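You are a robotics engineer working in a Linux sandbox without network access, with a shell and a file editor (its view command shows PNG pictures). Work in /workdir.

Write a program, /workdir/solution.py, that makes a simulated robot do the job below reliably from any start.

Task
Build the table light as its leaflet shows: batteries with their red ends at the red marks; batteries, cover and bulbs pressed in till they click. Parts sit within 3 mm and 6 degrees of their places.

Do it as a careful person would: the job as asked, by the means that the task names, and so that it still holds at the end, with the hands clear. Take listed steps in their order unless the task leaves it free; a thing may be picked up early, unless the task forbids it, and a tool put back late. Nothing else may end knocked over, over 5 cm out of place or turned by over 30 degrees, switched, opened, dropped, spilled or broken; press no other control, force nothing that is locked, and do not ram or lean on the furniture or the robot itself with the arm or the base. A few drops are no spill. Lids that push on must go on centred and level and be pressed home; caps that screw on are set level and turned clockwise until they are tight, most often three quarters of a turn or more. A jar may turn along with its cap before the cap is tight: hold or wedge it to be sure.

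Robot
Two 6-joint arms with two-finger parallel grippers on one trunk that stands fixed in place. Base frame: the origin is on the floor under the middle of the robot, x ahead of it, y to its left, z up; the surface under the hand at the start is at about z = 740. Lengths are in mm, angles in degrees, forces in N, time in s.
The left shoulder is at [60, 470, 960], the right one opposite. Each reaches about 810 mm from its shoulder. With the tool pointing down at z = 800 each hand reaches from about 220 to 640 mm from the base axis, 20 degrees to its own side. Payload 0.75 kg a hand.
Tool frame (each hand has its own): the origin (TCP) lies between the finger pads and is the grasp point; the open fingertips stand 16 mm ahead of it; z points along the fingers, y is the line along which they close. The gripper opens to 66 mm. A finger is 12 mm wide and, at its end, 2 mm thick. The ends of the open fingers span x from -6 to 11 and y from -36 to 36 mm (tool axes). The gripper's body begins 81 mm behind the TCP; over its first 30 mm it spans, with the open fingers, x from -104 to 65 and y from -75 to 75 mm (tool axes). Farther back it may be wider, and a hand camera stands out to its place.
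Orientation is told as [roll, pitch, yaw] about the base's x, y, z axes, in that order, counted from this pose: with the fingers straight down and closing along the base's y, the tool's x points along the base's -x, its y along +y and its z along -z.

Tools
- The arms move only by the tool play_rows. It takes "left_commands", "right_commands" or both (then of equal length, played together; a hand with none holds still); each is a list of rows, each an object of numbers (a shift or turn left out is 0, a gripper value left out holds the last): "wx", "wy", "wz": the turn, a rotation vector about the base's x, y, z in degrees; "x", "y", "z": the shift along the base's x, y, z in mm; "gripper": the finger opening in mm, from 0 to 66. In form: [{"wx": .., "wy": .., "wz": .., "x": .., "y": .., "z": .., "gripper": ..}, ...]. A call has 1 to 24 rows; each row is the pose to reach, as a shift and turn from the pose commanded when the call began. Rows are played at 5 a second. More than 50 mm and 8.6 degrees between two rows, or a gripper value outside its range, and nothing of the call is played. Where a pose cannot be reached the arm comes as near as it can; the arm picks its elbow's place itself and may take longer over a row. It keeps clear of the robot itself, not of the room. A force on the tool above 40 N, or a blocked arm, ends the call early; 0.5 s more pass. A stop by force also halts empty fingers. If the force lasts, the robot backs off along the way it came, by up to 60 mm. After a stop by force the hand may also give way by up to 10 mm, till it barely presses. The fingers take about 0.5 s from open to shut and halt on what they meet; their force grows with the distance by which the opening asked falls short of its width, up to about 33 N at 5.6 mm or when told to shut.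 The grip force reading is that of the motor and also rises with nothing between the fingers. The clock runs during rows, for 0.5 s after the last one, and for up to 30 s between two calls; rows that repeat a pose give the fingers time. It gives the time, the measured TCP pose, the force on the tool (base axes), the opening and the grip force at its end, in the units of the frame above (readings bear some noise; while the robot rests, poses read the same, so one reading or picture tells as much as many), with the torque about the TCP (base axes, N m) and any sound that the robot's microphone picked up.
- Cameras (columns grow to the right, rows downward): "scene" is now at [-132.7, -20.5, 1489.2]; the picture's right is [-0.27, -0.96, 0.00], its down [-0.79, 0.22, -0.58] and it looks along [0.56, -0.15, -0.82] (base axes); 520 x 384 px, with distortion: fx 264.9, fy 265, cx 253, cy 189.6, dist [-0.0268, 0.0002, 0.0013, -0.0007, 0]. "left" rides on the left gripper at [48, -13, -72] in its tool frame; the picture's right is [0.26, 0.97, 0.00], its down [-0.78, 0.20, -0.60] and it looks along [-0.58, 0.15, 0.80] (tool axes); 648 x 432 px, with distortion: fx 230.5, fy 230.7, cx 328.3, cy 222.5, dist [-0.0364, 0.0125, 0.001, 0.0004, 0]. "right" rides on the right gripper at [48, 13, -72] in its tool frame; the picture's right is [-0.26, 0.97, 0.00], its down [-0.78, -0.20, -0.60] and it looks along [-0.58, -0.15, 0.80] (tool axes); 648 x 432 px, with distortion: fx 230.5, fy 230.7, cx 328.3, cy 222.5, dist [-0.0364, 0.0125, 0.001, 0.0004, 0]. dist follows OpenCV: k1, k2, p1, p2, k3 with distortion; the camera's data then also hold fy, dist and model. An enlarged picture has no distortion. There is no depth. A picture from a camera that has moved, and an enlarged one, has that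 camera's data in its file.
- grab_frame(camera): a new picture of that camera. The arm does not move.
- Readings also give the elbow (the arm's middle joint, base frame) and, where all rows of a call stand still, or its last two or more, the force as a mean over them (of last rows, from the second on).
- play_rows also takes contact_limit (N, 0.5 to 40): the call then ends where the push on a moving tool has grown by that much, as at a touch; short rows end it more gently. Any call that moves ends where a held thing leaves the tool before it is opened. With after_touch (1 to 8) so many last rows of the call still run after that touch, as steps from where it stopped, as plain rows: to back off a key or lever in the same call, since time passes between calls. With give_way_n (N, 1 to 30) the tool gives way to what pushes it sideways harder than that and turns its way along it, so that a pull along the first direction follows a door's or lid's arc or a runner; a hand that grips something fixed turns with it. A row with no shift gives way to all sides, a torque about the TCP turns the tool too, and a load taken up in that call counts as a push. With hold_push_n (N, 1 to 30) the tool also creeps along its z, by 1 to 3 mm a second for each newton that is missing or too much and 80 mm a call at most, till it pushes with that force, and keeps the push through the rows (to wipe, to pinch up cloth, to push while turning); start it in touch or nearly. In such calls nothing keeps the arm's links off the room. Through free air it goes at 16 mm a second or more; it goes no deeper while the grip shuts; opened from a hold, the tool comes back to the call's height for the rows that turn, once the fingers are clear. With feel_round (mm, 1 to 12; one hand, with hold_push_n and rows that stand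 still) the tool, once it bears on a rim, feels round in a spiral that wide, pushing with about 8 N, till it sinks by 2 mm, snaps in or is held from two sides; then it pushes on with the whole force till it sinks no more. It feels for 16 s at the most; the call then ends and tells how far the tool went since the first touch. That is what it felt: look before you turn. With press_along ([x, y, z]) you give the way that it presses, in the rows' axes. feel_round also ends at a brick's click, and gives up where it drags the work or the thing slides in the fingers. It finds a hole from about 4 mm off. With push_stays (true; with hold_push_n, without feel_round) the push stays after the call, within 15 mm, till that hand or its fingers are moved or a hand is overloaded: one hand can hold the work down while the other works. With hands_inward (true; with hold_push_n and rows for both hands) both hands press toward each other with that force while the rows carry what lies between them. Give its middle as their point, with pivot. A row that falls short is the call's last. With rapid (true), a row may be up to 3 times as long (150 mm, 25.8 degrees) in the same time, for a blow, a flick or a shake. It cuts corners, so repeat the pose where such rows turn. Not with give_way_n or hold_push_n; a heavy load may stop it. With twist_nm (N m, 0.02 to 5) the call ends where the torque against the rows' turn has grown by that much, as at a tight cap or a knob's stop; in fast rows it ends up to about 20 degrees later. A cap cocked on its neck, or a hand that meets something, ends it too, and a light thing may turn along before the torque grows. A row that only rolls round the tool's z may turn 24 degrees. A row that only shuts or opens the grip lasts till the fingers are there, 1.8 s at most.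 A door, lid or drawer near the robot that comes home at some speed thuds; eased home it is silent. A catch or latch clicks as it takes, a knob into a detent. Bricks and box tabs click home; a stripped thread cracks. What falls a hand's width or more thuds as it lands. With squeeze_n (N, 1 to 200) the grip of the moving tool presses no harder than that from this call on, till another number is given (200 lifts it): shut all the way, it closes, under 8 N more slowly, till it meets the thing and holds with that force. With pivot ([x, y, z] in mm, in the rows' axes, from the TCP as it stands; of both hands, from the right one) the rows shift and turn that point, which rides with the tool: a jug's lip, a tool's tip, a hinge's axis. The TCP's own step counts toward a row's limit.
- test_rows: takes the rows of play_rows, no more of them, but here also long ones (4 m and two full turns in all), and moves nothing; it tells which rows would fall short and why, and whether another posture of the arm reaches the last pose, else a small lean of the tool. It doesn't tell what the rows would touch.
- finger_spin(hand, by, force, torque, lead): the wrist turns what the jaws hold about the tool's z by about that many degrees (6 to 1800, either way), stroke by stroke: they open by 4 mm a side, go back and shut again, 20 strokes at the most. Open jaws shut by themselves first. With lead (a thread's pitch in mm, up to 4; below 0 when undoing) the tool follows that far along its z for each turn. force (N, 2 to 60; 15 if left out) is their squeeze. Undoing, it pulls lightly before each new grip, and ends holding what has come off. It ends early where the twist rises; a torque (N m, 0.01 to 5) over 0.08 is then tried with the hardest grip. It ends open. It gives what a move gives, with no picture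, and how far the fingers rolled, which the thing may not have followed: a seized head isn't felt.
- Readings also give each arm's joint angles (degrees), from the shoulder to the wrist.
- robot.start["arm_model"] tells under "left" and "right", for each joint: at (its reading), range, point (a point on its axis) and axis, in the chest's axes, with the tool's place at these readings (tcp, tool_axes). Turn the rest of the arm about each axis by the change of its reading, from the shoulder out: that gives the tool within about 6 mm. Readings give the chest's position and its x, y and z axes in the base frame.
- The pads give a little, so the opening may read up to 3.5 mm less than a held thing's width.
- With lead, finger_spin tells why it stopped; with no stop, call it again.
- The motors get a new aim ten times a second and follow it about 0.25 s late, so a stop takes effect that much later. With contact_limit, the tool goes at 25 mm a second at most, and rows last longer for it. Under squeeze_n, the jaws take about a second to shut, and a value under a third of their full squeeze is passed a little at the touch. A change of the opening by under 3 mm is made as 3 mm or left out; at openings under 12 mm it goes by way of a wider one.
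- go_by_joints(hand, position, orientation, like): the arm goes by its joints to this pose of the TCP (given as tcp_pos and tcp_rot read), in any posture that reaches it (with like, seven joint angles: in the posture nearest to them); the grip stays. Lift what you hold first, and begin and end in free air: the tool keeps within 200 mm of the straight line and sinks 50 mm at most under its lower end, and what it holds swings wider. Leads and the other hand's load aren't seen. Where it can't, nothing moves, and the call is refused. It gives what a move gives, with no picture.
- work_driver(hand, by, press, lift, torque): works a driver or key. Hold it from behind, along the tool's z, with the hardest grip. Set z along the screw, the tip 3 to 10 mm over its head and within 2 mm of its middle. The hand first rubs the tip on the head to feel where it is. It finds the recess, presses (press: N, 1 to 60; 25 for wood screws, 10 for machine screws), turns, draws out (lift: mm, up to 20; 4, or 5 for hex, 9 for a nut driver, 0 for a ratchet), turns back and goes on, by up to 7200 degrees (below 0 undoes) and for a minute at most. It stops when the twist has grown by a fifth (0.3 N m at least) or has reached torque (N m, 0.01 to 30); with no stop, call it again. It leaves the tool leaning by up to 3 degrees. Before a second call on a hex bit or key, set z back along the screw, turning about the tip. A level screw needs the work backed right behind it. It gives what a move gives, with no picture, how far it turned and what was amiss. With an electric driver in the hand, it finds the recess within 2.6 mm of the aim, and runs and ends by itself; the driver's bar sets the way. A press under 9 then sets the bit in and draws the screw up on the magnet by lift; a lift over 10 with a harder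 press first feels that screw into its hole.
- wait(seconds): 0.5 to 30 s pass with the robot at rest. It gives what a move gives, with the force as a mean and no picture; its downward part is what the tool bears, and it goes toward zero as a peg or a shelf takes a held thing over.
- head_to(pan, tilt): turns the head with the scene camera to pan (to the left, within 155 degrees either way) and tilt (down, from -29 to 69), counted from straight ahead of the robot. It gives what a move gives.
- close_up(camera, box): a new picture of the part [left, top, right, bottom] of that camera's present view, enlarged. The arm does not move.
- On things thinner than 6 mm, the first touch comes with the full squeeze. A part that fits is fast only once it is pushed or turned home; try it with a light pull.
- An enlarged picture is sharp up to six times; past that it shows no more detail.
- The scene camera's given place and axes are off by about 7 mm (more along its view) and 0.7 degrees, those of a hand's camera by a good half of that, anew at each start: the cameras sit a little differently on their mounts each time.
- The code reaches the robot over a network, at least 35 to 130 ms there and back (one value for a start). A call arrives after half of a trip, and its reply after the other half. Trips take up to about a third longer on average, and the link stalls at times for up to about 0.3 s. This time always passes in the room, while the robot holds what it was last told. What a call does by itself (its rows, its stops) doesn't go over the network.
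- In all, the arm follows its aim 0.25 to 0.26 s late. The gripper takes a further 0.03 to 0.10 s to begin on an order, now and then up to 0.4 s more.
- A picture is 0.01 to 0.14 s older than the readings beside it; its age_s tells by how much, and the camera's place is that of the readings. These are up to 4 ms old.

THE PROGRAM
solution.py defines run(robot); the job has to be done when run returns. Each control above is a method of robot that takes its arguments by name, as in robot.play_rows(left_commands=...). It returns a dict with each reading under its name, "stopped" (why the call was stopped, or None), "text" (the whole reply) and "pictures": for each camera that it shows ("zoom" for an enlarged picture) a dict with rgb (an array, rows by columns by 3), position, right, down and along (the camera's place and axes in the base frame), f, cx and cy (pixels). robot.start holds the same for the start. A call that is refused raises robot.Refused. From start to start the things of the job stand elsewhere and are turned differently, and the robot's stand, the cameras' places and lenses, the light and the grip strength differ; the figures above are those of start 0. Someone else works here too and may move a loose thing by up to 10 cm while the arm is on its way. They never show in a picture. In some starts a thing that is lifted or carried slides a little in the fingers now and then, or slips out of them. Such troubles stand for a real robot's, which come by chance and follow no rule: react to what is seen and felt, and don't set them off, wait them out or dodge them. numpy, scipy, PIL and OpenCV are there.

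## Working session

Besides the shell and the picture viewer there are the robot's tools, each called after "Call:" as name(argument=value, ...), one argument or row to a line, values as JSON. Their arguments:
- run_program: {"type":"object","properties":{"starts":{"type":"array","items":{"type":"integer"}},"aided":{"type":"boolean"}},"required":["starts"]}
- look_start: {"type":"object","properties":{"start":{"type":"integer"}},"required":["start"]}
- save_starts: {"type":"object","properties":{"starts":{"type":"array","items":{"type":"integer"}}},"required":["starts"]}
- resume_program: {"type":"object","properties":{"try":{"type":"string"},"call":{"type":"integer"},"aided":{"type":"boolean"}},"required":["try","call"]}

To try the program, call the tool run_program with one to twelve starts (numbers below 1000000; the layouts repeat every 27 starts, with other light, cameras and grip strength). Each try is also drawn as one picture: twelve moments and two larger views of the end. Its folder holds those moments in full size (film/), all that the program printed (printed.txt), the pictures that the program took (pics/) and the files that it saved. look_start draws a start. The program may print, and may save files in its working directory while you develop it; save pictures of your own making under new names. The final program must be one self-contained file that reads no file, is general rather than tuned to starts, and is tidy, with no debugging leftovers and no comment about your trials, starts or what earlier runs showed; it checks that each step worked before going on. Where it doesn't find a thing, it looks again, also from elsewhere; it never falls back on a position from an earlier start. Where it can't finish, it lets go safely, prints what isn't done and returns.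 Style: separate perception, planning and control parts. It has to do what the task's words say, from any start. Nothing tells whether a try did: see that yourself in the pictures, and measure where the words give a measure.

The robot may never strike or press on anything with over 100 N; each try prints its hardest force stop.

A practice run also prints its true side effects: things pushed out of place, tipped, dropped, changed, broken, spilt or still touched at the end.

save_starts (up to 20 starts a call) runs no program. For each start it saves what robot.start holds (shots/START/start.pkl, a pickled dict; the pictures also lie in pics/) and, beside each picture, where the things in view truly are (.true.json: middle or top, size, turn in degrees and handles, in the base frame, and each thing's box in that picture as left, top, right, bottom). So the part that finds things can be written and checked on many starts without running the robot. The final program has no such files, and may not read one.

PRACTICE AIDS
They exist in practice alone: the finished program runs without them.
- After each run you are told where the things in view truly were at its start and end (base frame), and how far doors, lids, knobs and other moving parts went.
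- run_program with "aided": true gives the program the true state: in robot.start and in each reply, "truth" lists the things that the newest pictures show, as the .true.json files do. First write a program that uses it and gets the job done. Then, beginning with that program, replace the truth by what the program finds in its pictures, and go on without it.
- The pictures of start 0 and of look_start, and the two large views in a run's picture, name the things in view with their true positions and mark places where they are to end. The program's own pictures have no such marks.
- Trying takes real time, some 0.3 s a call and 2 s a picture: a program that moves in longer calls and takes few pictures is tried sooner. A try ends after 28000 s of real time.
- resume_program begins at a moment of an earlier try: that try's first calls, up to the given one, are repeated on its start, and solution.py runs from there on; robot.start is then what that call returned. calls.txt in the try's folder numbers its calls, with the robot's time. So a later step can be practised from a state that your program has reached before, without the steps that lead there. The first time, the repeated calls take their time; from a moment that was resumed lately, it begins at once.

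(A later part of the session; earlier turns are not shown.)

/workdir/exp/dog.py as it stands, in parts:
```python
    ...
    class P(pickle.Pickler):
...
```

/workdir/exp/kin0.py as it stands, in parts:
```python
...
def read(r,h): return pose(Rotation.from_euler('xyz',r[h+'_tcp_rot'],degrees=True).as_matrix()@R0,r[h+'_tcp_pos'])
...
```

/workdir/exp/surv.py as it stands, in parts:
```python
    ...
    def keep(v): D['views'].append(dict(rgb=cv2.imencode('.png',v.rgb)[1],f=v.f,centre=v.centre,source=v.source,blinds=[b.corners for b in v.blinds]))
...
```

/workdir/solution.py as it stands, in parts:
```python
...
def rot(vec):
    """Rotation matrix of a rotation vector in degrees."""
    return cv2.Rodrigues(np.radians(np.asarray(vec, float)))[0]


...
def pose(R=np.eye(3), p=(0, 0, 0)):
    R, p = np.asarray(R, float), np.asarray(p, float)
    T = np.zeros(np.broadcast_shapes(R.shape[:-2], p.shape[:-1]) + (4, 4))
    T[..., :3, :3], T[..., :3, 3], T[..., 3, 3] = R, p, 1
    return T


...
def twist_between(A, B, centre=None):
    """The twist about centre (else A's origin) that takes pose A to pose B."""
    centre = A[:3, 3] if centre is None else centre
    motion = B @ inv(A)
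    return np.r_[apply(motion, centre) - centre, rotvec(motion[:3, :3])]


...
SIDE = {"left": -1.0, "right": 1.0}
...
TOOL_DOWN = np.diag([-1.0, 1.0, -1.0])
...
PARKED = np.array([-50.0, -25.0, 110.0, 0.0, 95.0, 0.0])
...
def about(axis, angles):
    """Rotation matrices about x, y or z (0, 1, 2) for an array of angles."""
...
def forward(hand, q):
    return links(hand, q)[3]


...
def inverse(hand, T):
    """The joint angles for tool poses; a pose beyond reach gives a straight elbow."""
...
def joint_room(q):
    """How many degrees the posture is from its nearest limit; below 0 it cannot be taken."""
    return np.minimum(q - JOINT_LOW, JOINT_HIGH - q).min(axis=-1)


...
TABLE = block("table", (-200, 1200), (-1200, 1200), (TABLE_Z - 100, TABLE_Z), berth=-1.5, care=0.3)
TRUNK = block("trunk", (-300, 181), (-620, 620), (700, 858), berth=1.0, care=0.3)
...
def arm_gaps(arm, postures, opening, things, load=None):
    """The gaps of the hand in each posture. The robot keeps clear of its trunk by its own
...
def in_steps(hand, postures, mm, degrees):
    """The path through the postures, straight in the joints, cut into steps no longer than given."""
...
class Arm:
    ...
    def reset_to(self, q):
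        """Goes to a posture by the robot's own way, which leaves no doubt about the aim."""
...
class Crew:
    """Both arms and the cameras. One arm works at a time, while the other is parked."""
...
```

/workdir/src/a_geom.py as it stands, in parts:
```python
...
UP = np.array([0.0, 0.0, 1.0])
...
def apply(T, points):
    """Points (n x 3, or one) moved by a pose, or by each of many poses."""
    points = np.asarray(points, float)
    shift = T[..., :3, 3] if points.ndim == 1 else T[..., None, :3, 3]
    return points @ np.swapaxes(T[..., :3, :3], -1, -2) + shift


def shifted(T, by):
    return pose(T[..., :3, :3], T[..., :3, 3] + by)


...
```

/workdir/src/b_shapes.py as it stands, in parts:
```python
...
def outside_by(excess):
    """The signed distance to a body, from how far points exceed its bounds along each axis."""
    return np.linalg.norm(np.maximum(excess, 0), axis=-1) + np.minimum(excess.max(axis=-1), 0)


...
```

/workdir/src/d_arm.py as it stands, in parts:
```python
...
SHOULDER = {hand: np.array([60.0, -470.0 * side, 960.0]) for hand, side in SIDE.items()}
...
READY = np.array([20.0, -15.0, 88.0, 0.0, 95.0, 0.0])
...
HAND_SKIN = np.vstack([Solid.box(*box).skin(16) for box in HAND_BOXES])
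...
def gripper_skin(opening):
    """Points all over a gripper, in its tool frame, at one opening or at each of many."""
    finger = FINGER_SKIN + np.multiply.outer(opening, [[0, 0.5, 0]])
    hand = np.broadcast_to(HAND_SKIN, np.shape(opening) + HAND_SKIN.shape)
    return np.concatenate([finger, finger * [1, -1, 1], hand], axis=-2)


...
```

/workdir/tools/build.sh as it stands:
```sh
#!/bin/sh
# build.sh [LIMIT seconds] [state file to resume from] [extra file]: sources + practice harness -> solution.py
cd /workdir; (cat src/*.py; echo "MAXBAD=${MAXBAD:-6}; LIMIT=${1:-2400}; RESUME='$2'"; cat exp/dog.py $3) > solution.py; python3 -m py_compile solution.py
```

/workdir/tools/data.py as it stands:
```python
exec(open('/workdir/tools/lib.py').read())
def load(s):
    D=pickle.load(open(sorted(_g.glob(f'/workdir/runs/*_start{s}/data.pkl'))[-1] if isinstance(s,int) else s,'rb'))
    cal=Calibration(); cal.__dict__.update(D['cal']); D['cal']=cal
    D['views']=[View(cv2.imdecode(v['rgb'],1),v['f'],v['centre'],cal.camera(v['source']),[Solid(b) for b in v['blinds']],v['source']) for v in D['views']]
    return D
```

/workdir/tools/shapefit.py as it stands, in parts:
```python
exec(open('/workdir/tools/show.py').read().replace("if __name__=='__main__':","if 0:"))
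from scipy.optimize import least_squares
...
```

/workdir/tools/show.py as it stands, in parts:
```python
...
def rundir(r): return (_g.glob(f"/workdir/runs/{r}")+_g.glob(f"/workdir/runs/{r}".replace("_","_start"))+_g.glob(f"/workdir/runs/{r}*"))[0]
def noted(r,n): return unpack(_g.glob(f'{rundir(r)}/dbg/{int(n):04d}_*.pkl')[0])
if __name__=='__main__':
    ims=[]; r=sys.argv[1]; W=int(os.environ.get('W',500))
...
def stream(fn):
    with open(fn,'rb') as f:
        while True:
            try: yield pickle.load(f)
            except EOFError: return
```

```bash
cd /workdir; cat > exp/keep.py <<'E'
def _run(robot):
    import time
    crew=Crew(robot); rng=np.random.default_rng(1); out=[]; t0=time.time()
    for arm in crew.arms: arm.reset_to(PARKED)
    for arm in crew.arms[::-1]:
        side=-SIDE[arm.hand]; q0=np.array([0.,10,110,0,60,0]); arm.reset_to(q0); origin=forward(arm.hand,q0); n=0
        for k in range(60000):
            if n>(700 if side<0 else 150) or time.time()-t0>600: break
            R=rot(rng.uniform(0,65)*about(2,rng.uniform(0,360))[0])@about(2,rng.uniform(0,360))@TOOL_DOWN
            T=pose(R,(rng.uniform(190,330),side*rng.uniform(60,580),rng.choice([rng.uniform(755,830),rng.uniform(755,1000)])))
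            q=inverse(arm.hand,T)
            if joint_room(q)<1 or arm_gaps(arm,q[None],66.,[TRUNK,TABLE]).min()<-8: continue
            way=in_steps(arm.hand,[q0,q],100,20)[1:]
            if len(way)>24: continue
            rows=[dict(zip(("x","y","z","wx","wy","wz"),twist_between(origin,X).tolist())) for X in forward(arm.hand,way)]
            try: r=robot._r.test_rows(**{arm.hand+'_commands':rows})
            except robot.Refused as e: out.append((arm.hand,way,'REFUSED '+str(e))); continue
            n+=1; out.append((arm.hand,way,r['text']))
        arm.reset_to(PARKED)
    pickle.dump(out,open('keep.pkl','wb')); print(len(out))
E
cp solution.py /tmp/sol_028.py; tools/build.sh 900 '' exp/keep.py && echo ok
```

```text
ok
```

Call:
run_program(
  starts=[14],
  aided=true,
)

```text
start 14: the program ran to its end; ended at 53 s after 858 calls; force stops 0; side effects: none; picture: runs/029_start14/film.png
truly, at the start (base frame, mm): table light base middle [389.0, -66.0, 761.0], turned -17.0 degrees; short stem middle [429.0, 294.0, 767.0], turned 120.0 degrees; red shade middle [396.0, -473.0, 768.0], turned -132.0 degrees; medium stem middle [424.0, 103.0, 788.0], turned 5.0 degrees; yellow shade middle [547.0, -348.0, 768.0], turned -31.0 degrees; tall stem middle [491.0, 348.0, 790.0], turned -86.0 degrees; green shade middle [225.0, -418.0, 766.0], turned 120.0 degrees; medium stem middle [222.0, 251.0, 780.0], turned 106.0 degrees; purple shade middle [559.0, -244.0, 768.0], turned 29.0 degrees; short stem middle [287.0, 85.0, 778.0], turned 98.0 degrees; blue shade middle [369.0, -308.0, 768.0], turned -75.0 degrees; push-in bulb middle [504.0, 288.0, 755.0], turned 88.0 degrees; push-in bulb middle [512.0, 201.0, 755.0], turned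 37.0 degrees; push-in bulb middle [492.0, 169.0, 755.0], turned 120.0 degrees; push-in bulb middle [204.0, 202.0, 747.0], turned 91.0 degrees; push-in bulb middle [223.0, 105.0, 747.0], turned -104.0 degrees
truly, at the end (base frame, mm): table light base middle [389.0, -66.0, 761.0], turned -17.0 degrees; short stem middle [429.0, 294.0, 767.0], turned 120.0 degrees; red shade middle [396.0, -473.0, 768.0], turned -132.0 degrees; medium stem middle [424.0, 103.0, 788.0], turned 5.0 degrees; yellow shade middle [547.0, -348.0, 768.0], turned -31.0 degrees; tall stem middle [491.0, 348.0, 790.0], turned -86.0 degrees; green shade middle [225.0, -418.0, 766.0], turned 120.0 degrees; medium stem middle [222.0, 251.0, 780.0], turned 106.0 degrees; purple shade middle [559.0, -244.0, 768.0], turned 29.0 degrees; short stem middle [287.0, 85.0, 778.0], turned 98.0 degrees; blue shade middle [369.0, -308.0, 768.0], turned -75.0 degrees; push-in bulb middle [504.0, 288.0, 755.0], turned 88.0 degrees; push-in bulb middle [512.0, 201.0, 755.0], turned 37.0 degrees; push-in bulb middle [492.0, 169.0, 755.0], turned 120.0 degrees; push-in bulb middle [204.0, 202.0, 747.0], turned 91.0 degrees; push-in bulb middle [223.0, 105.0, 747.0], turned -104.0 degrees
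852
```

```bash
cd /workdir; cat > /tmp/k1.py <<'E'
exec(open('/workdir/tools/lib.py').read())
import re
out=pickle.load(open('/workdir/runs/029_start14/keep.pkl','rb'))
print(Counter(re.sub(r'[-\d.]+','#',t)[:150] for h,w,t in out).most_common(12))
print([t for h,w,t in out if 'short' in t][:3])
E
python3 /tmp/k1.py | cut -c1-2500
```

```text
[('every row is in reach', 758), ('right hand would fall short: row # (row #: joint # at its end (# is at the shoulder); short by # mm and # degrees; another posture of the arm reaches ', 31), ('right hand would fall short: row #, # (row #: joint # at its end (# is at the shoulder); short by # mm and # degrees; another posture of the arm reach', 21), ('right hand would fall short: row #, #, # (row #: joint # at its end (# is at the shoulder); short by # mm and # degrees; another posture of the arm re', 10), ('left hand would fall short: row #, # (row #: joint # at its end (# is at the shoulder); short by # mm and # degrees; another posture of the arm reache', 7), ("right hand would fall short: row # (row #: the arm would meet the robot's body; short by # mm and # degrees; no clear posture reaches the last pose fr", 5), ('left hand would fall short: row #, #, # (row #: joint # at its end (# is at the shoulder); short by # mm and # degrees; another posture of the arm rea', 4), ('left hand would fall short: row # (row #: joint # at its end (# is at the shoulder); short by # mm and # degrees; another posture of the arm reaches t', 4), ('right hand would fall short: row #, # (row #: joint # at its end (# is at the shoulder); short by # mm and # degrees; no clear posture reaches the las', 2), ('right hand would fall short: row #, #, #, #, # (row #: joint # at its end (# is at the shoulder); short by # mm and # degrees; another posture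 of the ', 2), ('right hand would fall short: row #, #, #, # (row #: joint # at its end (# is at the shoulder); short by # mm and # degrees; another posture of the arm', 2), ('left hand would fall short: row #, #, #, # (row #: joint # at its end (# is at the shoulder); short by # mm and # degrees; another posture of the arm ', 2)]
["right hand would fall short: row 3 (row 3: the arm would meet the robot's body; short by 5.0 mm and 1.0 degrees; no clear posture reaches the last pose from here; it does with the tool turned by [-5.0, 13.0, -5.0] degrees about the base axes)", 'right hand would fall short: row 10, 11 (row 10: joint 6 at its end (1 is at the shoulder); short by 6.0 mm and 57.0 degrees; another posture of the arm reaches the last pose)', 'right hand would fall short: row 10 (row 10: joint 6 at its end (1 is at the shoulder); short by 7.0 mm and 60.0 degrees; another posture of the arm reaches the last pose)']
```

```bash
cd /workdir; cat > /tmp/k1.py <<'E'
exec(open('/workdir/tools/lib.py').read())
import re
np.set_printoptions(precision=0,suppress=True,linewidth=200)
out=pickle.load(open('/workdir/runs/029_start14/keep.pkl','rb'))
class A:
    def __init__(s,h): s.hand,s.offsets,s.q,s.misses=h,np.zeros(6),READY,[]
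print(Counter(re.search(r'\(row \d+: ([^;(]*)',t).group(1) for h,w,t in out if 'short' in t))
ok=[]
for h,w,t in out:
    g=arm_gaps(A(h),w,66.,[TRUNK])[:,0]
    if 'short' in t and 'joint 6' not in t:
        i=int(re.search(r'row (\d+)',t).group(1))-1; T=forward(h,w[i]); P=apply(T,gripper_skin(66.)); lo=P[P[:,0].argmin()]
        print(h,i+1,len(w),w[i],T[:3,3],'gap',g[i].round(1),'rear',lo,re.search(r': ([^;:]*); short by ([^;]*)',t).groups())
    elif 'short' not in t: ok.append(g.min())
print(np.histogram(ok,[-20,-8,-4,0,4,10,20,50]))
d=[x for x in pickle.load(open('/workdir/runs/029_start14/keep.pkl','rb'))]
E
python3 /tmp/k1.py | cut -c1-250; cat > /tmp/t7.py <<'E'
exec(open('/workdir/tools/show.py').read().replace("__name__=='__main__'","False"))
np.set_printoptions(precision=1,suppress=True,linewidth=200)
for s,a in ((14,795),(16,899),(17,856)):
    for n,tag,d in stream(rundir(f'028_{s}')+'/dbg/data.pkl'):
        if a<n<a+25: print(s,n,tag,{k:v for k,v in d.items() if k in('q','goal','shift','left')})
E
python3 /tmp/t7.py; awk '$1>=804' runs/028_start14/log.txt | cut -c1-150 | head -12;  awk '$1>=904' runs/028_start16/log.txt | cut -c1-150 | head -12
```

```text
Counter({'joint 6 at its end ': 82, "the arm would meet the robot's body": 8, 'joint 4 at its end ': 4})
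right 3 3 [-23. -24. 164. -23.  25.  18.] [ 218. -574.  843.] gap -3.6 rear [ 126. -559.  925.] ("the arm would meet the robot's body", '5.0 mm and 1.0 degrees')
right 10 10 [  58.   10.  131.   -1.   36. -128.] [ 225. -208.  811.] gap 7.0 rear [  99. -204.  949.] ("the arm would meet the robot's body", '7.0 mm and 73.0 degrees')
right 10 10 [   8.    6.  150.  -27.   38. -148.] [ 243. -503.  790.] gap 19.2 rear [ 138. -447.  890.] ("the arm would meet the robot's body", '5.0 mm and 5.0 degrees')
right 10 14 [ 36.  24. 126. 110.  37. 117.] [ 355. -121.  833.] gap 34.3 rear [ 215. -210.  920.] ('joint 4 at its end (1 is at the shoulder)', '2.0 mm and 57.0 degrees')
right 10 12 [ 30.  -5. 144. 104.  28. 129.] [ 327. -207.  921.] gap 40.0 rear [ 165. -291.  964.] ('joint 4 at its end (1 is at the shoulder)', '2.0 mm and 37.0 degrees')
right 10 14 [ 25.  17. 141. 110.  51. 115.] [ 318. -186.  855.] gap 17.3 rear [ 179. -303.  904.] ('joint 4 at its end (1 is at the shoulder)', '2.0 mm and 66.0 degrees')
right 10 10 [   9.  -15.  156.  -30.   49. -156.] [ 218. -522.  847.] gap 7.0 rear [ 100. -475.  936.] ("the arm would meet the robot's body", '8.0 mm and 121.0 degrees')
right 6 6 [ -7. -21. 156.   3.  45.  99.] [ 217. -482.  850.] gap -7.7 rear [ 137. -484.  921.] ("the arm would meet the robot's body", '10.0 mm and 5.0 degrees')
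right 8 8 [  20.  -27.  162.  -35.   51. -106.] [ 209. -511.  862.] gap 5.3 rear [  74. -419.  956.] ("the arm would meet the robot's body", '13.0 mm and 9.0 degrees')
left 10 10 [  -9.   -2.  156.  -33.   21. -159.] [262. 543. 799.] gap 8.8 rear [127. 537. 929.] ("the arm would meet the robot's body", '2.0 mm and 20.0 degrees')
left 10 11 [ 38.  25. 140. 133.  52. 105.] [299. 134. 827.] gap -12.3 rear [154. 242. 874.] ('joint 4 at its end (1 is at the shoulder)', '2.0 mm and 47.0 degrees')
left 8 9 [-23.   7. 150.  40.  58.  87.] [223. 422. 826.] gap -16.1 rear [127. 532. 878.] ("the arm would meet the robot's body", '8.0 mm and 6.0 degrees')
(array([  0,  34,  30,  20,  32,  65, 577]), array([-20,  -8,  -4,   0,   4,  10,  20,  50]))
14 796 ~drift {}
14 800 ~drift {}
16 902 ~travel {'q': array([  23.2,   -7.7,  150.5,    2.1,   41.1, -156.3]), 'goal': array([  23.5,   -7.3,  150.8,    1.8,   41.5, -156. ])}
16 903 ~drift {}
16 906 ~travel {'q': array([  22.6,   -7.7,  150.5,    2.3,   42.3, -155.2]), 'goal': array([  23. ,   -7.2,  150.5,    2.1,   42. , -154.8])}
16 907 ~creep {'shift': array([  4.8,   2. , -11. ]), 'left': array([1.5, 0.6, 1.1])}
16 910 ~travel {'q': array([  23.3,   -7.3,  150.1,    2.1,   41.8, -154.2]), 'goal': array([  23. ,   -7. ,  150.5,    2.1,   41.7, -154.8])}
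16 911 ~drift {}
16 914 ~travel {'q': array([  23.2,   -7.2,  150.3,    2.2,   41.8, -154.7]), 'goal': array([  23. ,   -7.3,  150.5,    2.1,   42. , -154.8])}
16 915 ~creep {'shift': array([  3.5,   4. , -10.5]), 'left': array([2. , 0.3, 0.4])}
16 918 ~travel {'q': array([  23. ,   -7. ,  150.3,    2.4,   41.4, -154.8]), 'goal': array([  23. ,   -7. ,  150.6,    2.1,   41.7, -154.8])}
16 919 ~drift {}
16 922 ~travel {'q': array([  23.3,   -7. ,  150.4,    2.2,   41.7, -155. ]), 'goal': array([  23.1,   -7.3,  150.5,    2.1,   42. , -154.7])}
17 859 ~travel {'q': array([  26.7,   -5.6,  148.4,    1.3,   44.6, -159.6]), 'goal': array([  26.4,   -5.2,  148.7,    1. ,   44.9, -159.7])}
17 860 ~drift {}
17 863 ~travel {'q': array([  27.5,   -6.2,  148.5,    0.2,   44.4, -159.9]), 'goal': array([  27.1,   -5.7,  148.9,    0.5,   44.6, -159.9])}
17 864 ~creep {'shift': array([  3.7,   2.6, -11.4]), 'left': array([0.1, 0.3, 0.7])}
17 867 ~travel {'q': array([  27. ,   -5.9,  148.9,    0.4,   44.2, -159.9]), 'goal': array([  27.1,   -5.5,  148.9,    0.5,   44.4, -159.9])}
17 868 ~drift {}
17 871 ~travel {'q': array([  27. ,   -5.9,  148.9,    0.5,   44.8, -160.1]), 'goal': array([  27.1,   -5.6,  148.8,    0.5,   44.6, -159.9])}
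17 874 ~travel {'q': array([  26.9,   -5.8,  148.9,    0.7,   44.2, -160.1]), 'goal': array([  27.1,   -5.4,  148.9,    0.5,   44.4, -160. ])}
17 875 ~drift {}
17 878 ~travel {'q': array([  26.9,   -5.8,  148.9,    0.6,   44.3, -160. ]), 'goal': array([  27.1,   -5.6,  148.8,    0.5,   44.6, -159.9])}
17 879 ~creep {'shift': array([ 6.2,  2. , -9.2]), 'left': array([-0.7, -0.1, -1. ])}
804 c682 919s MOVE part=green shade at=[228 -417 765] arm=right cost=1.09 to=[398 -38 838] seat=True
805 c683 924s TROUBLE why=the right arm stopped: right hand out of reach, approached as far as the arm can
806 c685 926s MOVE part=green shade at=[228 -417 765] arm=right cost=1.09 to=[398 -38 838] seat=True
807 c686 928s TROUBLE why=the right arm stopped: right hand out of reach, approached as far as the arm can
808 c688 931s MOVE part=green shade at=[228 -417 765] arm=right cost=1.09 to=[398 -38 838] seat=True
809 c689 933s TROUBLE why=the right arm stopped: right hand out of reach, approached as far as the arm can
810 c691 936s MOVE part=green shade at=[228 -417 765] arm=right cost=1.09 to=[398 -38 838] seat=True
811 c692 937s TROUBLE why=the right arm stopped: right hand out of reach, approached as far as the arm can
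812 c694 940s MOVE part=green shade at=[228 -417 765] arm=right cost=1.09 to=[398 -38 838] seat=True
813 c695 942s TROUBLE why=the right arm stopped: right hand out of reach, approached as far as the arm can
814 c697 944s MOVE part=green shade at=[228 -417 765] arm=right cost=1.09 to=[398 -38 838] seat=True
815 c698 946s TROUBLE why=the right arm stopped: right hand out of reach, approached as far as the arm can
904 c788 1148s loose share=1.00 n=134 like=0.89
905 c788 1148s inspect d=[1.1 -0.4 -0.1 -0.5 0.3 -0.1] over=1.04 grip=[0.0 -20 0.0] w=37.50 open=49.50 cost=0.63
908 c792 1154s TROUBLE why=the right arm stopped: right hand out of reach, approached as far as the arm can
909 c794 1156s MOVE part=purple shade at=[236 -389 764] arm=right cost=0.59 to=[423 -59 818] seat=True
912 c796 1160s loose share=1.00 n=134 like=0.89
913 c796 1160s inspect d=[-0.2 -0.2 -0.0 -0.0 0.0 -0.0] over=1.08 grip=[0.0 -20 0.0] w=37.50 open=49.50 cost=0.60
916 c800 1165s TROUBLE why=the right arm stopped: right hand out of reach, approached as far as the arm can
917 c802 1168s MOVE part=purple shade at=[236 -389 764] arm=right cost=0.59 to=[423 -59 818] seat=True
920 c804 1172s loose share=0.99 n=134 like=0.90
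921 c804 1172s inspect d=[0.1 0.2 0.0 0.0 -0.0 0.0] over=1.10 grip=[0.0 -20 0.0] w=37.50 open=49.50 cost=0.59
923 c807 1176s TROUBLE why=the right arm stopped: right hand out of reach, approached as far as the arm can
924 c809 1179s MOVE part=purple shade at=[236 -389 764] arm=right cost=0.59 to=[423 -59 818] seat=True
```

```bash
cd /workdir; cat > /tmp/k2.py <<'E'
exec(open('/workdir/tools/lib.py').read())
import re
np.set_printoptions(precision=0,suppress=True,linewidth=200)
out=pickle.load(open('/workdir/runs/029_start14/keep.pkl','rb'))
ok=[];bad=[]
for h,w,t in out:
    i=int(re.search(r'row (\d+)',t).group(1))-1 if 'short' in t else len(w)
    ok+=list(w[:i])
    if 'body' in t: bad.append(w[i])
T=forward('right',np.array([22.6,-7.7,150.5,2.3,42.3,-155.2])); bad.append(inverse('right',shifted(T,-43*UP)))
T=forward('right',np.array([27.5,-6.2,148.5,0.2,44.4,-159.9])); bad.append(inverse('right',shifted(T,-43*UP)))
ok=np.array(ok);bad=np.array(bad); print(len(ok),bad)
def pts(q): return apply(forward('right',q),HAND_SKIN)-SHOULDER['right']
Po,Pb=pts(ok),pts(bad)
keep=np.hypot(Po[...,0],Po[...,1]).min(1)<200; Po=Po[keep]; print(len(Po))
res=[]
for kind in ('cyl','box'):
  for r in range(50,125,5):
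    for top in range(-70,80,10):
      for b in (range(40,130,10) if kind=='box' else [0]):
        def d(P):
            if kind=='cyl': return outside_by(np.stack([np.hypot(P[...,0],P[...,1])-r,P[...,2]-top],-1)).min(1)
            return outside_by(np.stack([P[...,0]-r,abs(P[...,1])-b,P[...,2]-top],-1)).min(1)
        db=d(Pb); m=db.max(); res.append(((d(Po)<m).sum(),kind,r,top,b,round(m,1)))
res.sort(); print(res[:8]); print([x for x in res if x[1]=='cyl'][:5])
E
python3 /tmp/k2.py | cut -c1-900
```

```text
4791 [[ -23.  -24.  164.  -23.   25.   18.]
 [  58.   10.  131.   -1.   36. -128.]
 [   8.    6.  150.  -27.   38. -148.]
 [   9.  -15.  156.  -30.   49. -156.]
 [  -7.  -21.  156.    3.   45.   99.]
 [  20.  -27.  162.  -35.   51. -106.]
 [  -9.   -2.  156.  -33.   21. -159.]
 [ -23.    7.  150.   40.   58.   87.]
 [  23.    3.  152.    3.   30. -156.]
 [  28.    4.  150.    0.   32. -160.]]
799
[(np.int64(243), 'box', 50, -70, 120, np.float64(100.8)), (np.int64(249), 'box', 50, -60, 120, np.float64(100.1)), (np.int64(258), 'box', 50, -50, 120, np.float64(99.8)), (np.int64(279), 'box', 55, -70, 120, np.float64(100.8)), (np.int64(281), 'box', 50, -40, 120, np.float64(99.5)), (np.int64(293), 'box', 55, -60, 120, np.float64(100.1)), (np.int64(296), 'box', 50, -30, 120, np.float64(99.0)), (np.int64(309), 'box', 55, -50, 120, np.float64(99.8))]
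[(np.int64(591), 'cyl', 120, -70, 0, np.float64(105.6)), (np.int64(596), 'cyl', 115, -70, 0, np.float64(110.5)), (np.int64(600), 'cyl', 110, -70, 0, np.float64(115.5)), (np.int64(609), 'cyl', 105, -70, 0, np.float64(120.5)), (np.int64(615), 'cyl', 120, -60, 0, np.float64(104.9))]
```

```bash
cd /workdir; sed -i 's/^ok=np.array(ok);bad=np.array(bad); print(len(ok),bad)/ok=np.array(ok);bad=np.array(bad)[[0,2,4,5,7,8,9]]/' /tmp/k2.py; cat >> /tmp/k2.py <<'E'
for _,kind,r,top,b,m in res[:1]+[x for x in res if x[1]=='cyl'][:1]:
    print(d(Pb).round(), np.sort(d(Po))[:40].round())
E
python3 /tmp/k2.py | cut -c1-900
```

```text
799
[(np.int64(2), 'box', 80, -40, 60, np.float64(0.6)), (np.int64(2), 'box', 80, -40, 70, np.float64(0.6)), (np.int64(2), 'box', 90, -30, 70, np.float64(-9.4)), (np.int64(2), 'box', 90, -30, 80, np.float64(-9.4)), (np.int64(2), 'box', 100, -20, 80, np.float64(-19.4)), (np.int64(2), 'box', 100, -20, 90, np.float64(-19.4)), (np.int64(2), 'box', 110, -10, 90, np.float64(-29.4)), (np.int64(2), 'box', 110, -10, 100, np.float64(-29.4))]
[(np.int64(5), 'cyl', 80, -50, 0, np.float64(15.7)), (np.int64(5), 'cyl', 85, -50, 0, np.float64(11.0)), (np.int64(5), 'cyl', 90, -40, 0, np.float64(5.2)), (np.int64(5), 'cyl', 95, -40, 0, np.float64(0.4)), (np.int64(5), 'cyl', 100, -30, 0, np.float64(-4.8))]
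[ -1.  -2.   1. -10.  -3.  -0.  -7.] [-4. -2.  2.  2.  6.  8.  9. 11. 15. 16. 18. 21. 22. 22. 22. 22. 22. 23. 23. 23. 24. 24. 24. 25. 25. 25. 25. 26. 26. 26. 27. 27. 28. 29. 31. 31. 31. 32. 32. 34.]
[16. -1. 11. -5. 11.  1.  0.] [ 9.  9.  9. 11. 14. 17. 19. 21. 24. 24. 26. 28. 28. 32. 32. 33. 33. 33. 34. 37. 37. 38. 39. 40. 40. 41. 41. 41. 41. 41. 42. 42. 43. 44. 44. 44. 44. 44. 45. 45.]
```

```bash
cd /workdir; for s in 2 13 18; do echo == $s; grep -A22 "MOVE part=\(red\|blue\) shade" runs/028_start$s/log.txt | grep -E "MOVE|guide|TROUBLE|held|base|check|inspect" | tail -14 | cut -c1-150; done; cat tools/show.py
```

```text
== 2
842 c747 1018s inspect d=[-0.1 -1.4 -0.1 1.1 -0.2 -0.0] over=0.86 grip=[0.0 25 0.0] w=37.50 open=49.50 cost=1.86
850 c755 1028s held share=1.00 n=90 d=[0.9 0.0 -0.3 0.3 0.4 0.1] w=37.20
853 c759 1042s held share=1.00 n=89 d=[-0.2 -0.0 0.0 -0.1 -0.4 -0.0] w=37.20
854 c759 1042s guide share=0.00 n=0 d=[0.0 -0.0 0.0 0.0 0.0 0.0]
855 c759 1042s TROUBLE why=stem: not found where it was
856 c771 1050s base share=0.74 place=[419.6 17.6 -169]
857 c771 1050s check name=stem share=0.62 n=80
860 c774 1060s held share=0.99 n=90 d=[-0.1 -0.0 0.0 0.0 -0.1 0.0] w=37.20
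861 c774 1060s guide share=0.00 n=0 d=[0.0 0.0 0.0 0.0 0.0 0.0]
862 c774 1060s TROUBLE why=stem: not found where it was
863 c786 1069s base share=0.74 place=[419.7 17.6 -169]
864 c786 1069s check name=stem share=0.63 n=79
867 c789 1078s held share=0.99 n=90 d=[-0.0 -0.0 -0.0 0.0 0.0 0.0] w=37.20
868 c789 1078s guide share=0.00 n=0 d=[0.0 0.0 0.0 0.0 0.0 0.0]
== 13
777 c672 904s MOVE part=red shade at=[265 -356 764] arm=right cost=1.76 to=[565 -41 798] seat=True
781 c674 910s inspect d=[-0.1 -0.8 0.5 -0.8 2.4 -0.2] over=0.55 grip=[0.0 25 0.0] w=37.50 open=49.50 cost=2.03
790 c683 921s held share=0.88 n=89 d=[0.1 0.0 -1.1 0.1 -3.0 0.0] w=37.20
793 c686 929s held share=0.92 n=89 d=[-0.1 -0.0 -0.0 -0.3 -0.5 -0.1] w=37.20
794 c686 929s guide share=0.00 n=0 d=[-0.0 -0.0 0.0 0.0 0.0 0.0]
795 c686 929s TROUBLE why=stem: not found where it was
796 c698 938s base share=0.80 place=[464.2 -22 -174.9]
797 c698 938s check name=stem share=0.62 n=77
800 c701 947s held share=0.95 n=88 d=[-0.1 0.0 -0.0 -0.2 -0.1 -0.1] w=37.20
801 c701 947s guide share=0.00 n=0 d=[-0.0 -0.0 0.0 0.0 0.0 0.0]
802 c701 947s TROUBLE why=stem: not found where it was
803 c713 955s base share=0.80 place=[464.4 -22 -174.9]
806 c716 964s held share=0.93 n=88 d=[-0.1 0.0 -0.0 -0.1 -0.2 -0.0] w=37.20
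807 c716 964s guide share=0.00 n=0 d=[0.0 0.0 0.0 0.0 0.0 0.0]
== 18
1021 c944 1276s held share=1.00 n=88 d=[0.1 0.1 -0.1 -1.5 -1.6 -0.3] w=37.50
1024 c946 1279s held share=0.93 n=89 d=[-0.1 0.1 0.0 -0.5 -0.7 -0.1] w=37.50
1025 c946 1279s guide share=0.00 n=0 d=[0.0 -0.0 0.0 0.0 0.0 0.0]
1026 c946 1279s TROUBLE why=stem: not found where it was
1027 c958 1288s base share=0.80 place=[462.9 20.5 -2.1]
1028 c958 1288s check name=stem share=0.65 n=31
1029 c958 1288s check name=stem share=0.59 n=93
1032 c961 1297s held share=0.95 n=88 d=[-0.1 0.0 -0.1 -0.3 -0.1 -0.1] w=37.50
1033 c961 1297s guide share=0.00 n=0 d=[0.0 -0.0 0.0 0.0 0.0 0.0]
1034 c961 1297s TROUBLE why=stem: not found where it was
1035 c973 1305s base share=0.81 place=[462.9 20.5 -2.1]
1036 c973 1305s check name=stem share=0.61 n=93
1039 c976 1314s held share=0.95 n=88 d=[-0.1 0.0 0.0 -0.2 0.0 -0.1] w=37.50
1040 c976 1314s guide share=0.00 n=0 d=[0.0 -0.0 0.0 0.0 0.0 0.0]
"""show.py RUN n1 n2 ...: overlays of noted views -> v/a.png"""
exec(open('/workdir/tools/lib.py').read())
def unpack(fn):
    class U(pickle.Unpickler):
        def persistent_load(s,k): return None if k.startswith('_N') else eval(k,globals())
    return U(open(fn,'rb')).load()
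def rundir(r): return (_g.glob(f"/workdir/runs/{r}")+_g.glob(f"/workdir/runs/{r}".replace("_","_start"))+_g.glob(f"/workdir/runs/{r}*"))[0]
def noted(r,n): return unpack(_g.glob(f'{rundir(r)}/dbg/{int(n):04d}_*.pkl')[0])
if __name__=='__main__':
    ims=[]; r=sys.argv[1]; W=int(os.environ.get('W',500))
    for n in sys.argv[2:]:
        if '_' in n: r=n; continue
        D=noted(r,n); v=D['view']; v.rgb=np.clip((v.rgb/255.)**.75*265,0,255).astype(np.uint8)
        im=draw(v,[] if os.environ.get('RAW') else [visible_edges(v,t.shape,t.T,[o for o in D['others'] if o.name!=t.name or t.name=='stem' and np.linalg.norm(o.centre-t.centre)>15]) for t in D['things']],W/v.size[0]); cv2.putText(im,n,(3,14),0,.5,(0,0,255),1); ims.append(im)
    sheet(ims,min(len(ims),max(1,1500//W)))
def stream(fn):
    with open(fn,'rb') as f:
        while True:
            try: yield pickle.load(f)
            except EOFError: return
```

```bash
cd /workdir; W=480 python3 tools/show.py 028_2 853 028_13 793 028_18 1024; cat src/g_eyes.py
```

```text
# ======================================================================================
# Perception, part 3: taking pictures
# ======================================================================================

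OVERVIEW_FOCAL = 1300.0
# The bench as rows of (x range, y range, height), for the scene camera to cover.
OVERVIEW_ROWS = [((170, 420), (-580, 540), 750), ((420, 760), (-640, 560), 750)]


def said_pose(picture):
    U, _, V = np.linalg.svd(np.c_[picture["right"], picture["down"], picture["along"]])
    return pose(U @ V, picture["position"])


def pixel_of(lens, slopes):
    """Where rays (x/z, y/z) fall in a camera's plain picture."""
    k = np.r_[lens.get("dist", np.zeros(5))]
    r2 = (slopes ** 2).sum(axis=-1, keepdims=True)
    return lens["f"] * slopes * (1 + k[0] * r2 + k[1] * r2 ** 2) + (lens["cx"], lens["cy"])


def slopes_to(T, points):
    local = apply(inv(T), points)
    return local[..., :2] / np.maximum(local[..., 2:], 10.0)


class Eyes:
    """Turns the cameras' pictures into calibrated views."""

    def __init__(self, robot, calibration):
        self.robot, self.calibration = robot, calibration
        self.lens = robot.start["pictures"]

    def _close_up(self, camera, middle, width):
        """An enlargement of so many pixels' width round the middle."""
        size = np.array(self.lens[camera]["rgb"].shape[1::-1])
        box = np.round(size * np.clip(width / size[0], 1 / 6, 1.0)).astype(int)
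        corner = np.clip(np.round(middle - box / 2), 0, size - box).astype(int)
        reply = self.robot.close_up(camera=camera, box=[*corner.tolist(), *(corner + box).tolist()])
        return reply["pictures"]["zoom"]

    def _close_up_of(self, camera, T, points, least):
        lens = self.lens[camera]
        size = np.array(lens["rgb"].shape[1::-1])
        pixels = np.clip(pixel_of(lens, np.clip(slopes_to(T, points), -2, 2)), 0, size)
        lo, hi = pixels.min(axis=0), pixels.max(axis=0)
        return self._close_up(camera, (lo + hi) / 2, max(((hi - lo) / size).max(), least) * size[0])

    def _view(self, picture, source=None, blinds=()):
        source = source or ("scene", None, said_pose(picture))
        return View(picture["rgb"], picture["f"], (picture["cx"], picture["cy"]),
                    self.calibration.camera(source), blinds, source)

    def from_hand(self, arm, points, least=0.3):
        """A view from the hand that just holds the points, and at least that share of the field."""
        picture = self._close_up_of(arm.hand, arm.tool @ arm.mount, points, least)
        source = (arm.hand, arm.q, forward(arm.hand, arm.q) @ arm.said_mount)
        note('~drift', hand=arm.hand, d=twist_between(source[2], said_pose(picture)))  #D
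        return self._view(picture, source, finger_blinds(arm.mount, arm.width))

    def from_head(self, points):
        T = self.calibration.camera(("scene", None, said_pose(self.whole)))
        return self._view(self._close_up_of("scene", T, points, 0.0))

    def aim_head(self, pan, tilt):
        self.robot.head_to(pan=pan, tilt=tilt)
        self.whole = self.robot.grab_frame(camera="scene")["pictures"]["scene"]

    def overview(self):
        """The whole bench, stitched from enlargements of the scene camera's picture."""
        width = self.whole["rgb"].shape[1] * self.whole["f"] / OVERVIEW_FOCAL
        tiles = []
        for xs, ys, z in OVERVIEW_ROWS:
            corners = [(x, y, z) for x in xs for y in ys]
            pixels = pixel_of(self.whole, slopes_to(said_pose(self.whole), corners))
            lo, hi = pixels.min(axis=0), pixels.max(axis=0)
            count = int(np.ceil((hi[0] - lo[0]) / (0.93 * width)))
            for u in np.linspace(lo[0] + width / 2, hi[0] - width / 2, count):
                tiles.append(self._close_up("scene", np.array([u, (lo[1] + hi[1]) / 2]), width))
        return self._view(stitch(tiles, self.whole))


def stitch(tiles, whole):
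    """One picture from enlargements of the whole one, each brought to the whole one's colours."""
    spans = [(np.array([[0, 0], tile["rgb"].shape[1::-1]]) - (tile["cx"], tile["cy"])) / tile["f"]
             for tile in tiles]
    lo, hi = np.min(spans, axis=(0, 1)), np.max(spans, axis=(0, 1))
    size, centre = tuple(((hi - lo) * OVERVIEW_FOCAL).astype(int).tolist()), -lo * OVERVIEW_FOCAL
    rgb = np.zeros((size[1], size[0], 3), np.uint8)
    for tile, span in zip(tiles, spans):
        (u0, v0), (u1, v1) = np.maximum(np.round(pixel_of(whole, span)), 0).astype(int)
        gain = whole["rgb"][v0:v1, u0:u1].mean(axis=(0, 1)) / tile["rgb"].mean(axis=(0, 1))
        k = OVERVIEW_FOCAL / tile["f"]
        M = np.c_[k * np.eye(2), centre - k * np.array([tile["cx"], tile["cy"]])]
        inside = cv2.warpAffine(np.full(tile["rgb"].shape[:2], 255, np.uint8), M, size) == 255
        rgb[inside] = cv2.warpAffine(np.clip(tile["rgb"] * gain, 0, 255), M, size)[inside]
    return dict(tiles[0], rgb=rgb, f=OVERVIEW_FOCAL, cx=centre[0], cy=centre[1])
```

View /workdir/v/a.png

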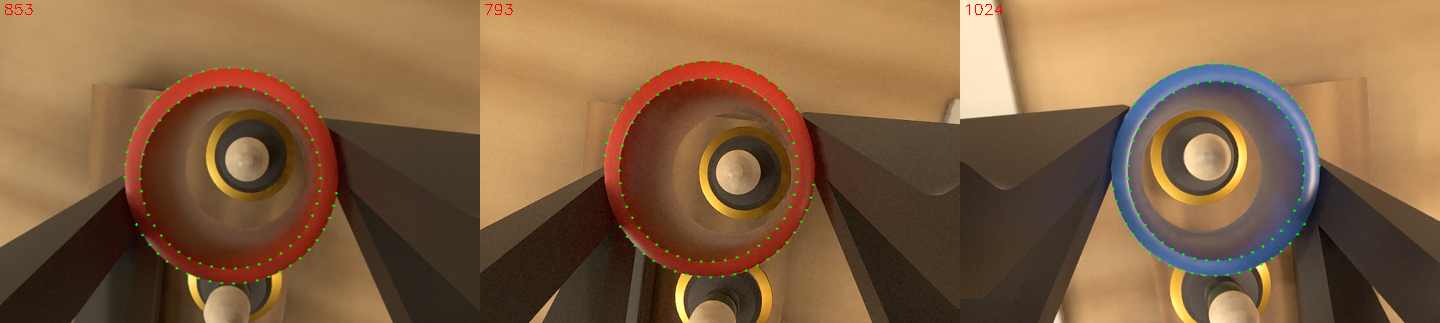

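```bash
cd /workdir; sed -n '1,/^class Turned/p' src/b_shapes.py; sed -n '/^def visible_edges/,/^def /p' src/e_track.py
```

```text
# ======================================================================================
# Shapes: what the things look like (edges to match) and what room they take (solids)
# ======================================================================================

# How the log colour changes on stepping over an edge into a thing. ANY has no set way.
ANY = (0.0, 0.0, 0.0)
DARK = (-0.33, -0.33, -0.33)
BRASS = (0.7, 0.7, -1.4)
TINT = {"red": (1.0, -0.8, -0.2), "yellow": (0.5, 0.5, -1.0), "green": (-1.0, 1.0, 0.0),
        "purple": (0.1, -1.0, 0.9), "blue": (-0.8, 0.0, 0.8)}
NO_EDGES = np.zeros((0, 12))


class Solid:
    """A convex body: its corners and the planes (n . x + d <= 0) that bound it."""

    def __init__(self, corners):
        hull = ConvexHull(corners)
        self.corners = np.asarray(corners, float)[hull.vertices]
        self.planes = np.unique(hull.equations.round(5), axis=0)

    @classmethod
    def box(cls, xs, ys, zs):
        return cls([(x, y, z) for x in xs for y in ys for z in zs])

    @classmethod
    def turned(cls, profile):
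        turn = np.linspace(0, 2 * np.pi, 16, endpoint=False)
        return cls([(r * np.cos(a), r * np.sin(a), z) for z, r in profile for a in turn])

    def skin(self, step):
        """Points on the body's surface, about step apart, among them its corners."""
        rows = [self.corners]
        for a, b, c in self.corners[ConvexHull(self.corners).simplices]:
            n = int(max(np.linalg.norm(b - a), np.linalg.norm(c - a), np.linalg.norm(c - b)) / step * 2) + 1
            i, j = np.triu_indices(n + 1)
            rows.append(a + (b - a) * i[:, None] / n + (c - a) * (1 - j[:, None] / n))
        points = np.vstack(rows)
        sides = (np.abs(points @ self.planes[:, :3].T + self.planes[:, 3]) < 0.01).sum(axis=1)
        points = points[np.argsort(-sides, kind="stable")]
        tree, free, kept = cKDTree(points), np.ones(len(points), bool), []
        for i in range(len(points)):
            if free[i] or i < len(self.corners):
                kept.append(i)
                free[tree.query_ball_point(points[i], 0.8 * step)] = False
        return points[kept]

    def met_at(self, points, eye, swell):
        """At what share of the way from the eye to each point the body, swollen by so many mm,
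        is met; 1 if it is not."""
        start = eye @ self.planes[:, :3].T + self.planes[:, 3] - swell
        rate = (points - eye) @ self.planes[:, :3].T
        cross = -start / np.where(np.abs(rate) < 1e-9, 1e-9, rate)
        enter = np.maximum(np.where(rate <= -1e-9, cross, 0.0).max(axis=1), 0.0)
        leave = np.minimum(np.where(rate > -1e-9, cross, 1.0).min(axis=1), 1.0)
        return np.where(enter < leave, enter, 1.0)

    def hides(self, points, eye, swell):
        return self.met_at(points, eye, swell) < 1


def outside_by(excess):
    """The signed distance to a body, from how far points exceed its bounds along each axis."""
    return np.linalg.norm(np.maximum(excess, 0), axis=-1) + np.minimum(excess.max(axis=-1), 0)


def line_edges(a, b, outward, tint, step):
    """Edge samples as rows: point, tangent, outward direction, tint."""
    a, b = np.array(a, float), np.array(b, float)
    n = max(2, int(np.linalg.norm(b - a) / step))
    share = (np.arange(n)[:, None] + 0.5) / n
    return np.c_[a + share * (b - a), np.tile(np.r_[unit(b - a), outward, tint], (n, 1))]


def circle_edges(centre, radius, tint, n):
    turn = (np.arange(n) + 0.5) * 2 * np.pi / n
    out = np.c_[np.cos(turn), np.sin(turn), np.zeros(n)]
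    return np.c_[np.array(centre) + radius * out, np.cross(UP, out), out, np.tile(tint, (n, 1))]


def outline_edges(xs, ys, z, tint, step):
    (x0, x1), (y0, y1) = xs, ys
    sides = [((x0, y0), (x1, y0), (0, -1)), ((x0, y1), (x1, y1), (0, 1)),
             ((x0, y0), (x0, y1), (-1, 0)), ((x1, y0), (x1, y1), (1, 0))]
    return np.vstack([line_edges((*a, z), (*b, z), (*o, 0), tint, step) for a, b, o in sides])


def box_silhouette(bounds, eye, tint, step, foot=True):
    """The edges of a box that part a face turned to the eye from one turned away."""
    rows = [NO_EDGES]
    for i, j, k in ((0, 1, 2), (0, 2, 1), (1, 2, 0)):
        for si, sj in ((0, 0), (0, 1), (1, 0), (1, 1)):
            seen_i = (eye[i] - bounds[i][si]) * (2 * si - 1) > 0
            seen_j = (eye[j] - bounds[j][sj]) * (2 * sj - 1) > 0
            if seen_i != seen_j and (foot or (j, sj) != (2, 0)):
                a, b, out = np.zeros((3, 3))
                a[i], a[j], a[k] = bounds[i][si], bounds[j][sj], bounds[k][0]
                b[i], b[j], b[k] = a[i], a[j], bounds[k][1]
                out[i], out[j] = 2 * si - 1, 2 * sj - 1
                rows.append(line_edges(a, b, out, tint, step))
    return np.vstack(rows)


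def own_edges(rows, eye, solids, tints):
    """Drops the samples that a thing hides itself, and those with their own tint behind them."""
    for solid in solids:
        rows = rows[~solid.hides(rows[:, :3], eye, -0.15)]
    for solid, tint in zip(solids, tints):
        if any(tint):
            beyond = rows[:, :3] + 0.4 * rows[:, 6:9]
            behind = solid.hides(beyond + 60 * unit(beyond - eye), eye, 0.0)
            rows = rows[~(behind & np.all(rows[:, 9:] == tint, axis=1))]
    return rows


class Blocks:
    """A thing of boxes with marks on them. A box is (xs, ys, zs, tint, step, foot);
    a plain one is (xs, ys, zs) and only takes room."""

    def __init__(self, boxes, marks=(), plain=()):
        self.boxes = boxes
        self.marks = np.vstack([NO_EDGES, *marks])
        self.bounds = np.array([box[:3] for box in (*boxes, *plain)], float)
        self.solids = [Solid.box(*bounds) for bounds in self.bounds]

    def distance(self, points):
        return np.min([outside_by(np.maximum(bounds[:, 0] - points, points - bounds[:, 1]))
                       for bounds in self.bounds], axis=0)

    def edges(self, eye):
        rows = np.vstack([NO_EDGES] + [box_silhouette(box[:3], eye, *box[3:]) for box in self.boxes])
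        return np.vstack([own_edges(rows, eye, self.solids, [box[3] for box in self.boxes]),
                          own_edges(self.marks, eye, self.solids, [])])


class Turned:
def visible_edges(view, shape, T, others=()):
    rows = edges_from(view.eye, shape, T, others)
    return rows[view.shows(rows[:, :3])] if len(rows) else rows


class Joined:
    """The shape of things that move as one, in the frame of the first."""

    def __init__(self, things):
        self.things = [Thing(thing.name, thing.shape, inv(things[0].T) @ thing.T) for thing in things]
        self.solids = things[0].shape.solids

    def edges(self, eye):
        return np.vstack([edges_from(eye, thing.shape, thing.T, [other for other in self.things if other is not thing])
                          [::1 if thing is self.things[0] else 3] for thing in self.things])


def edge_pixels(view, rows):
```

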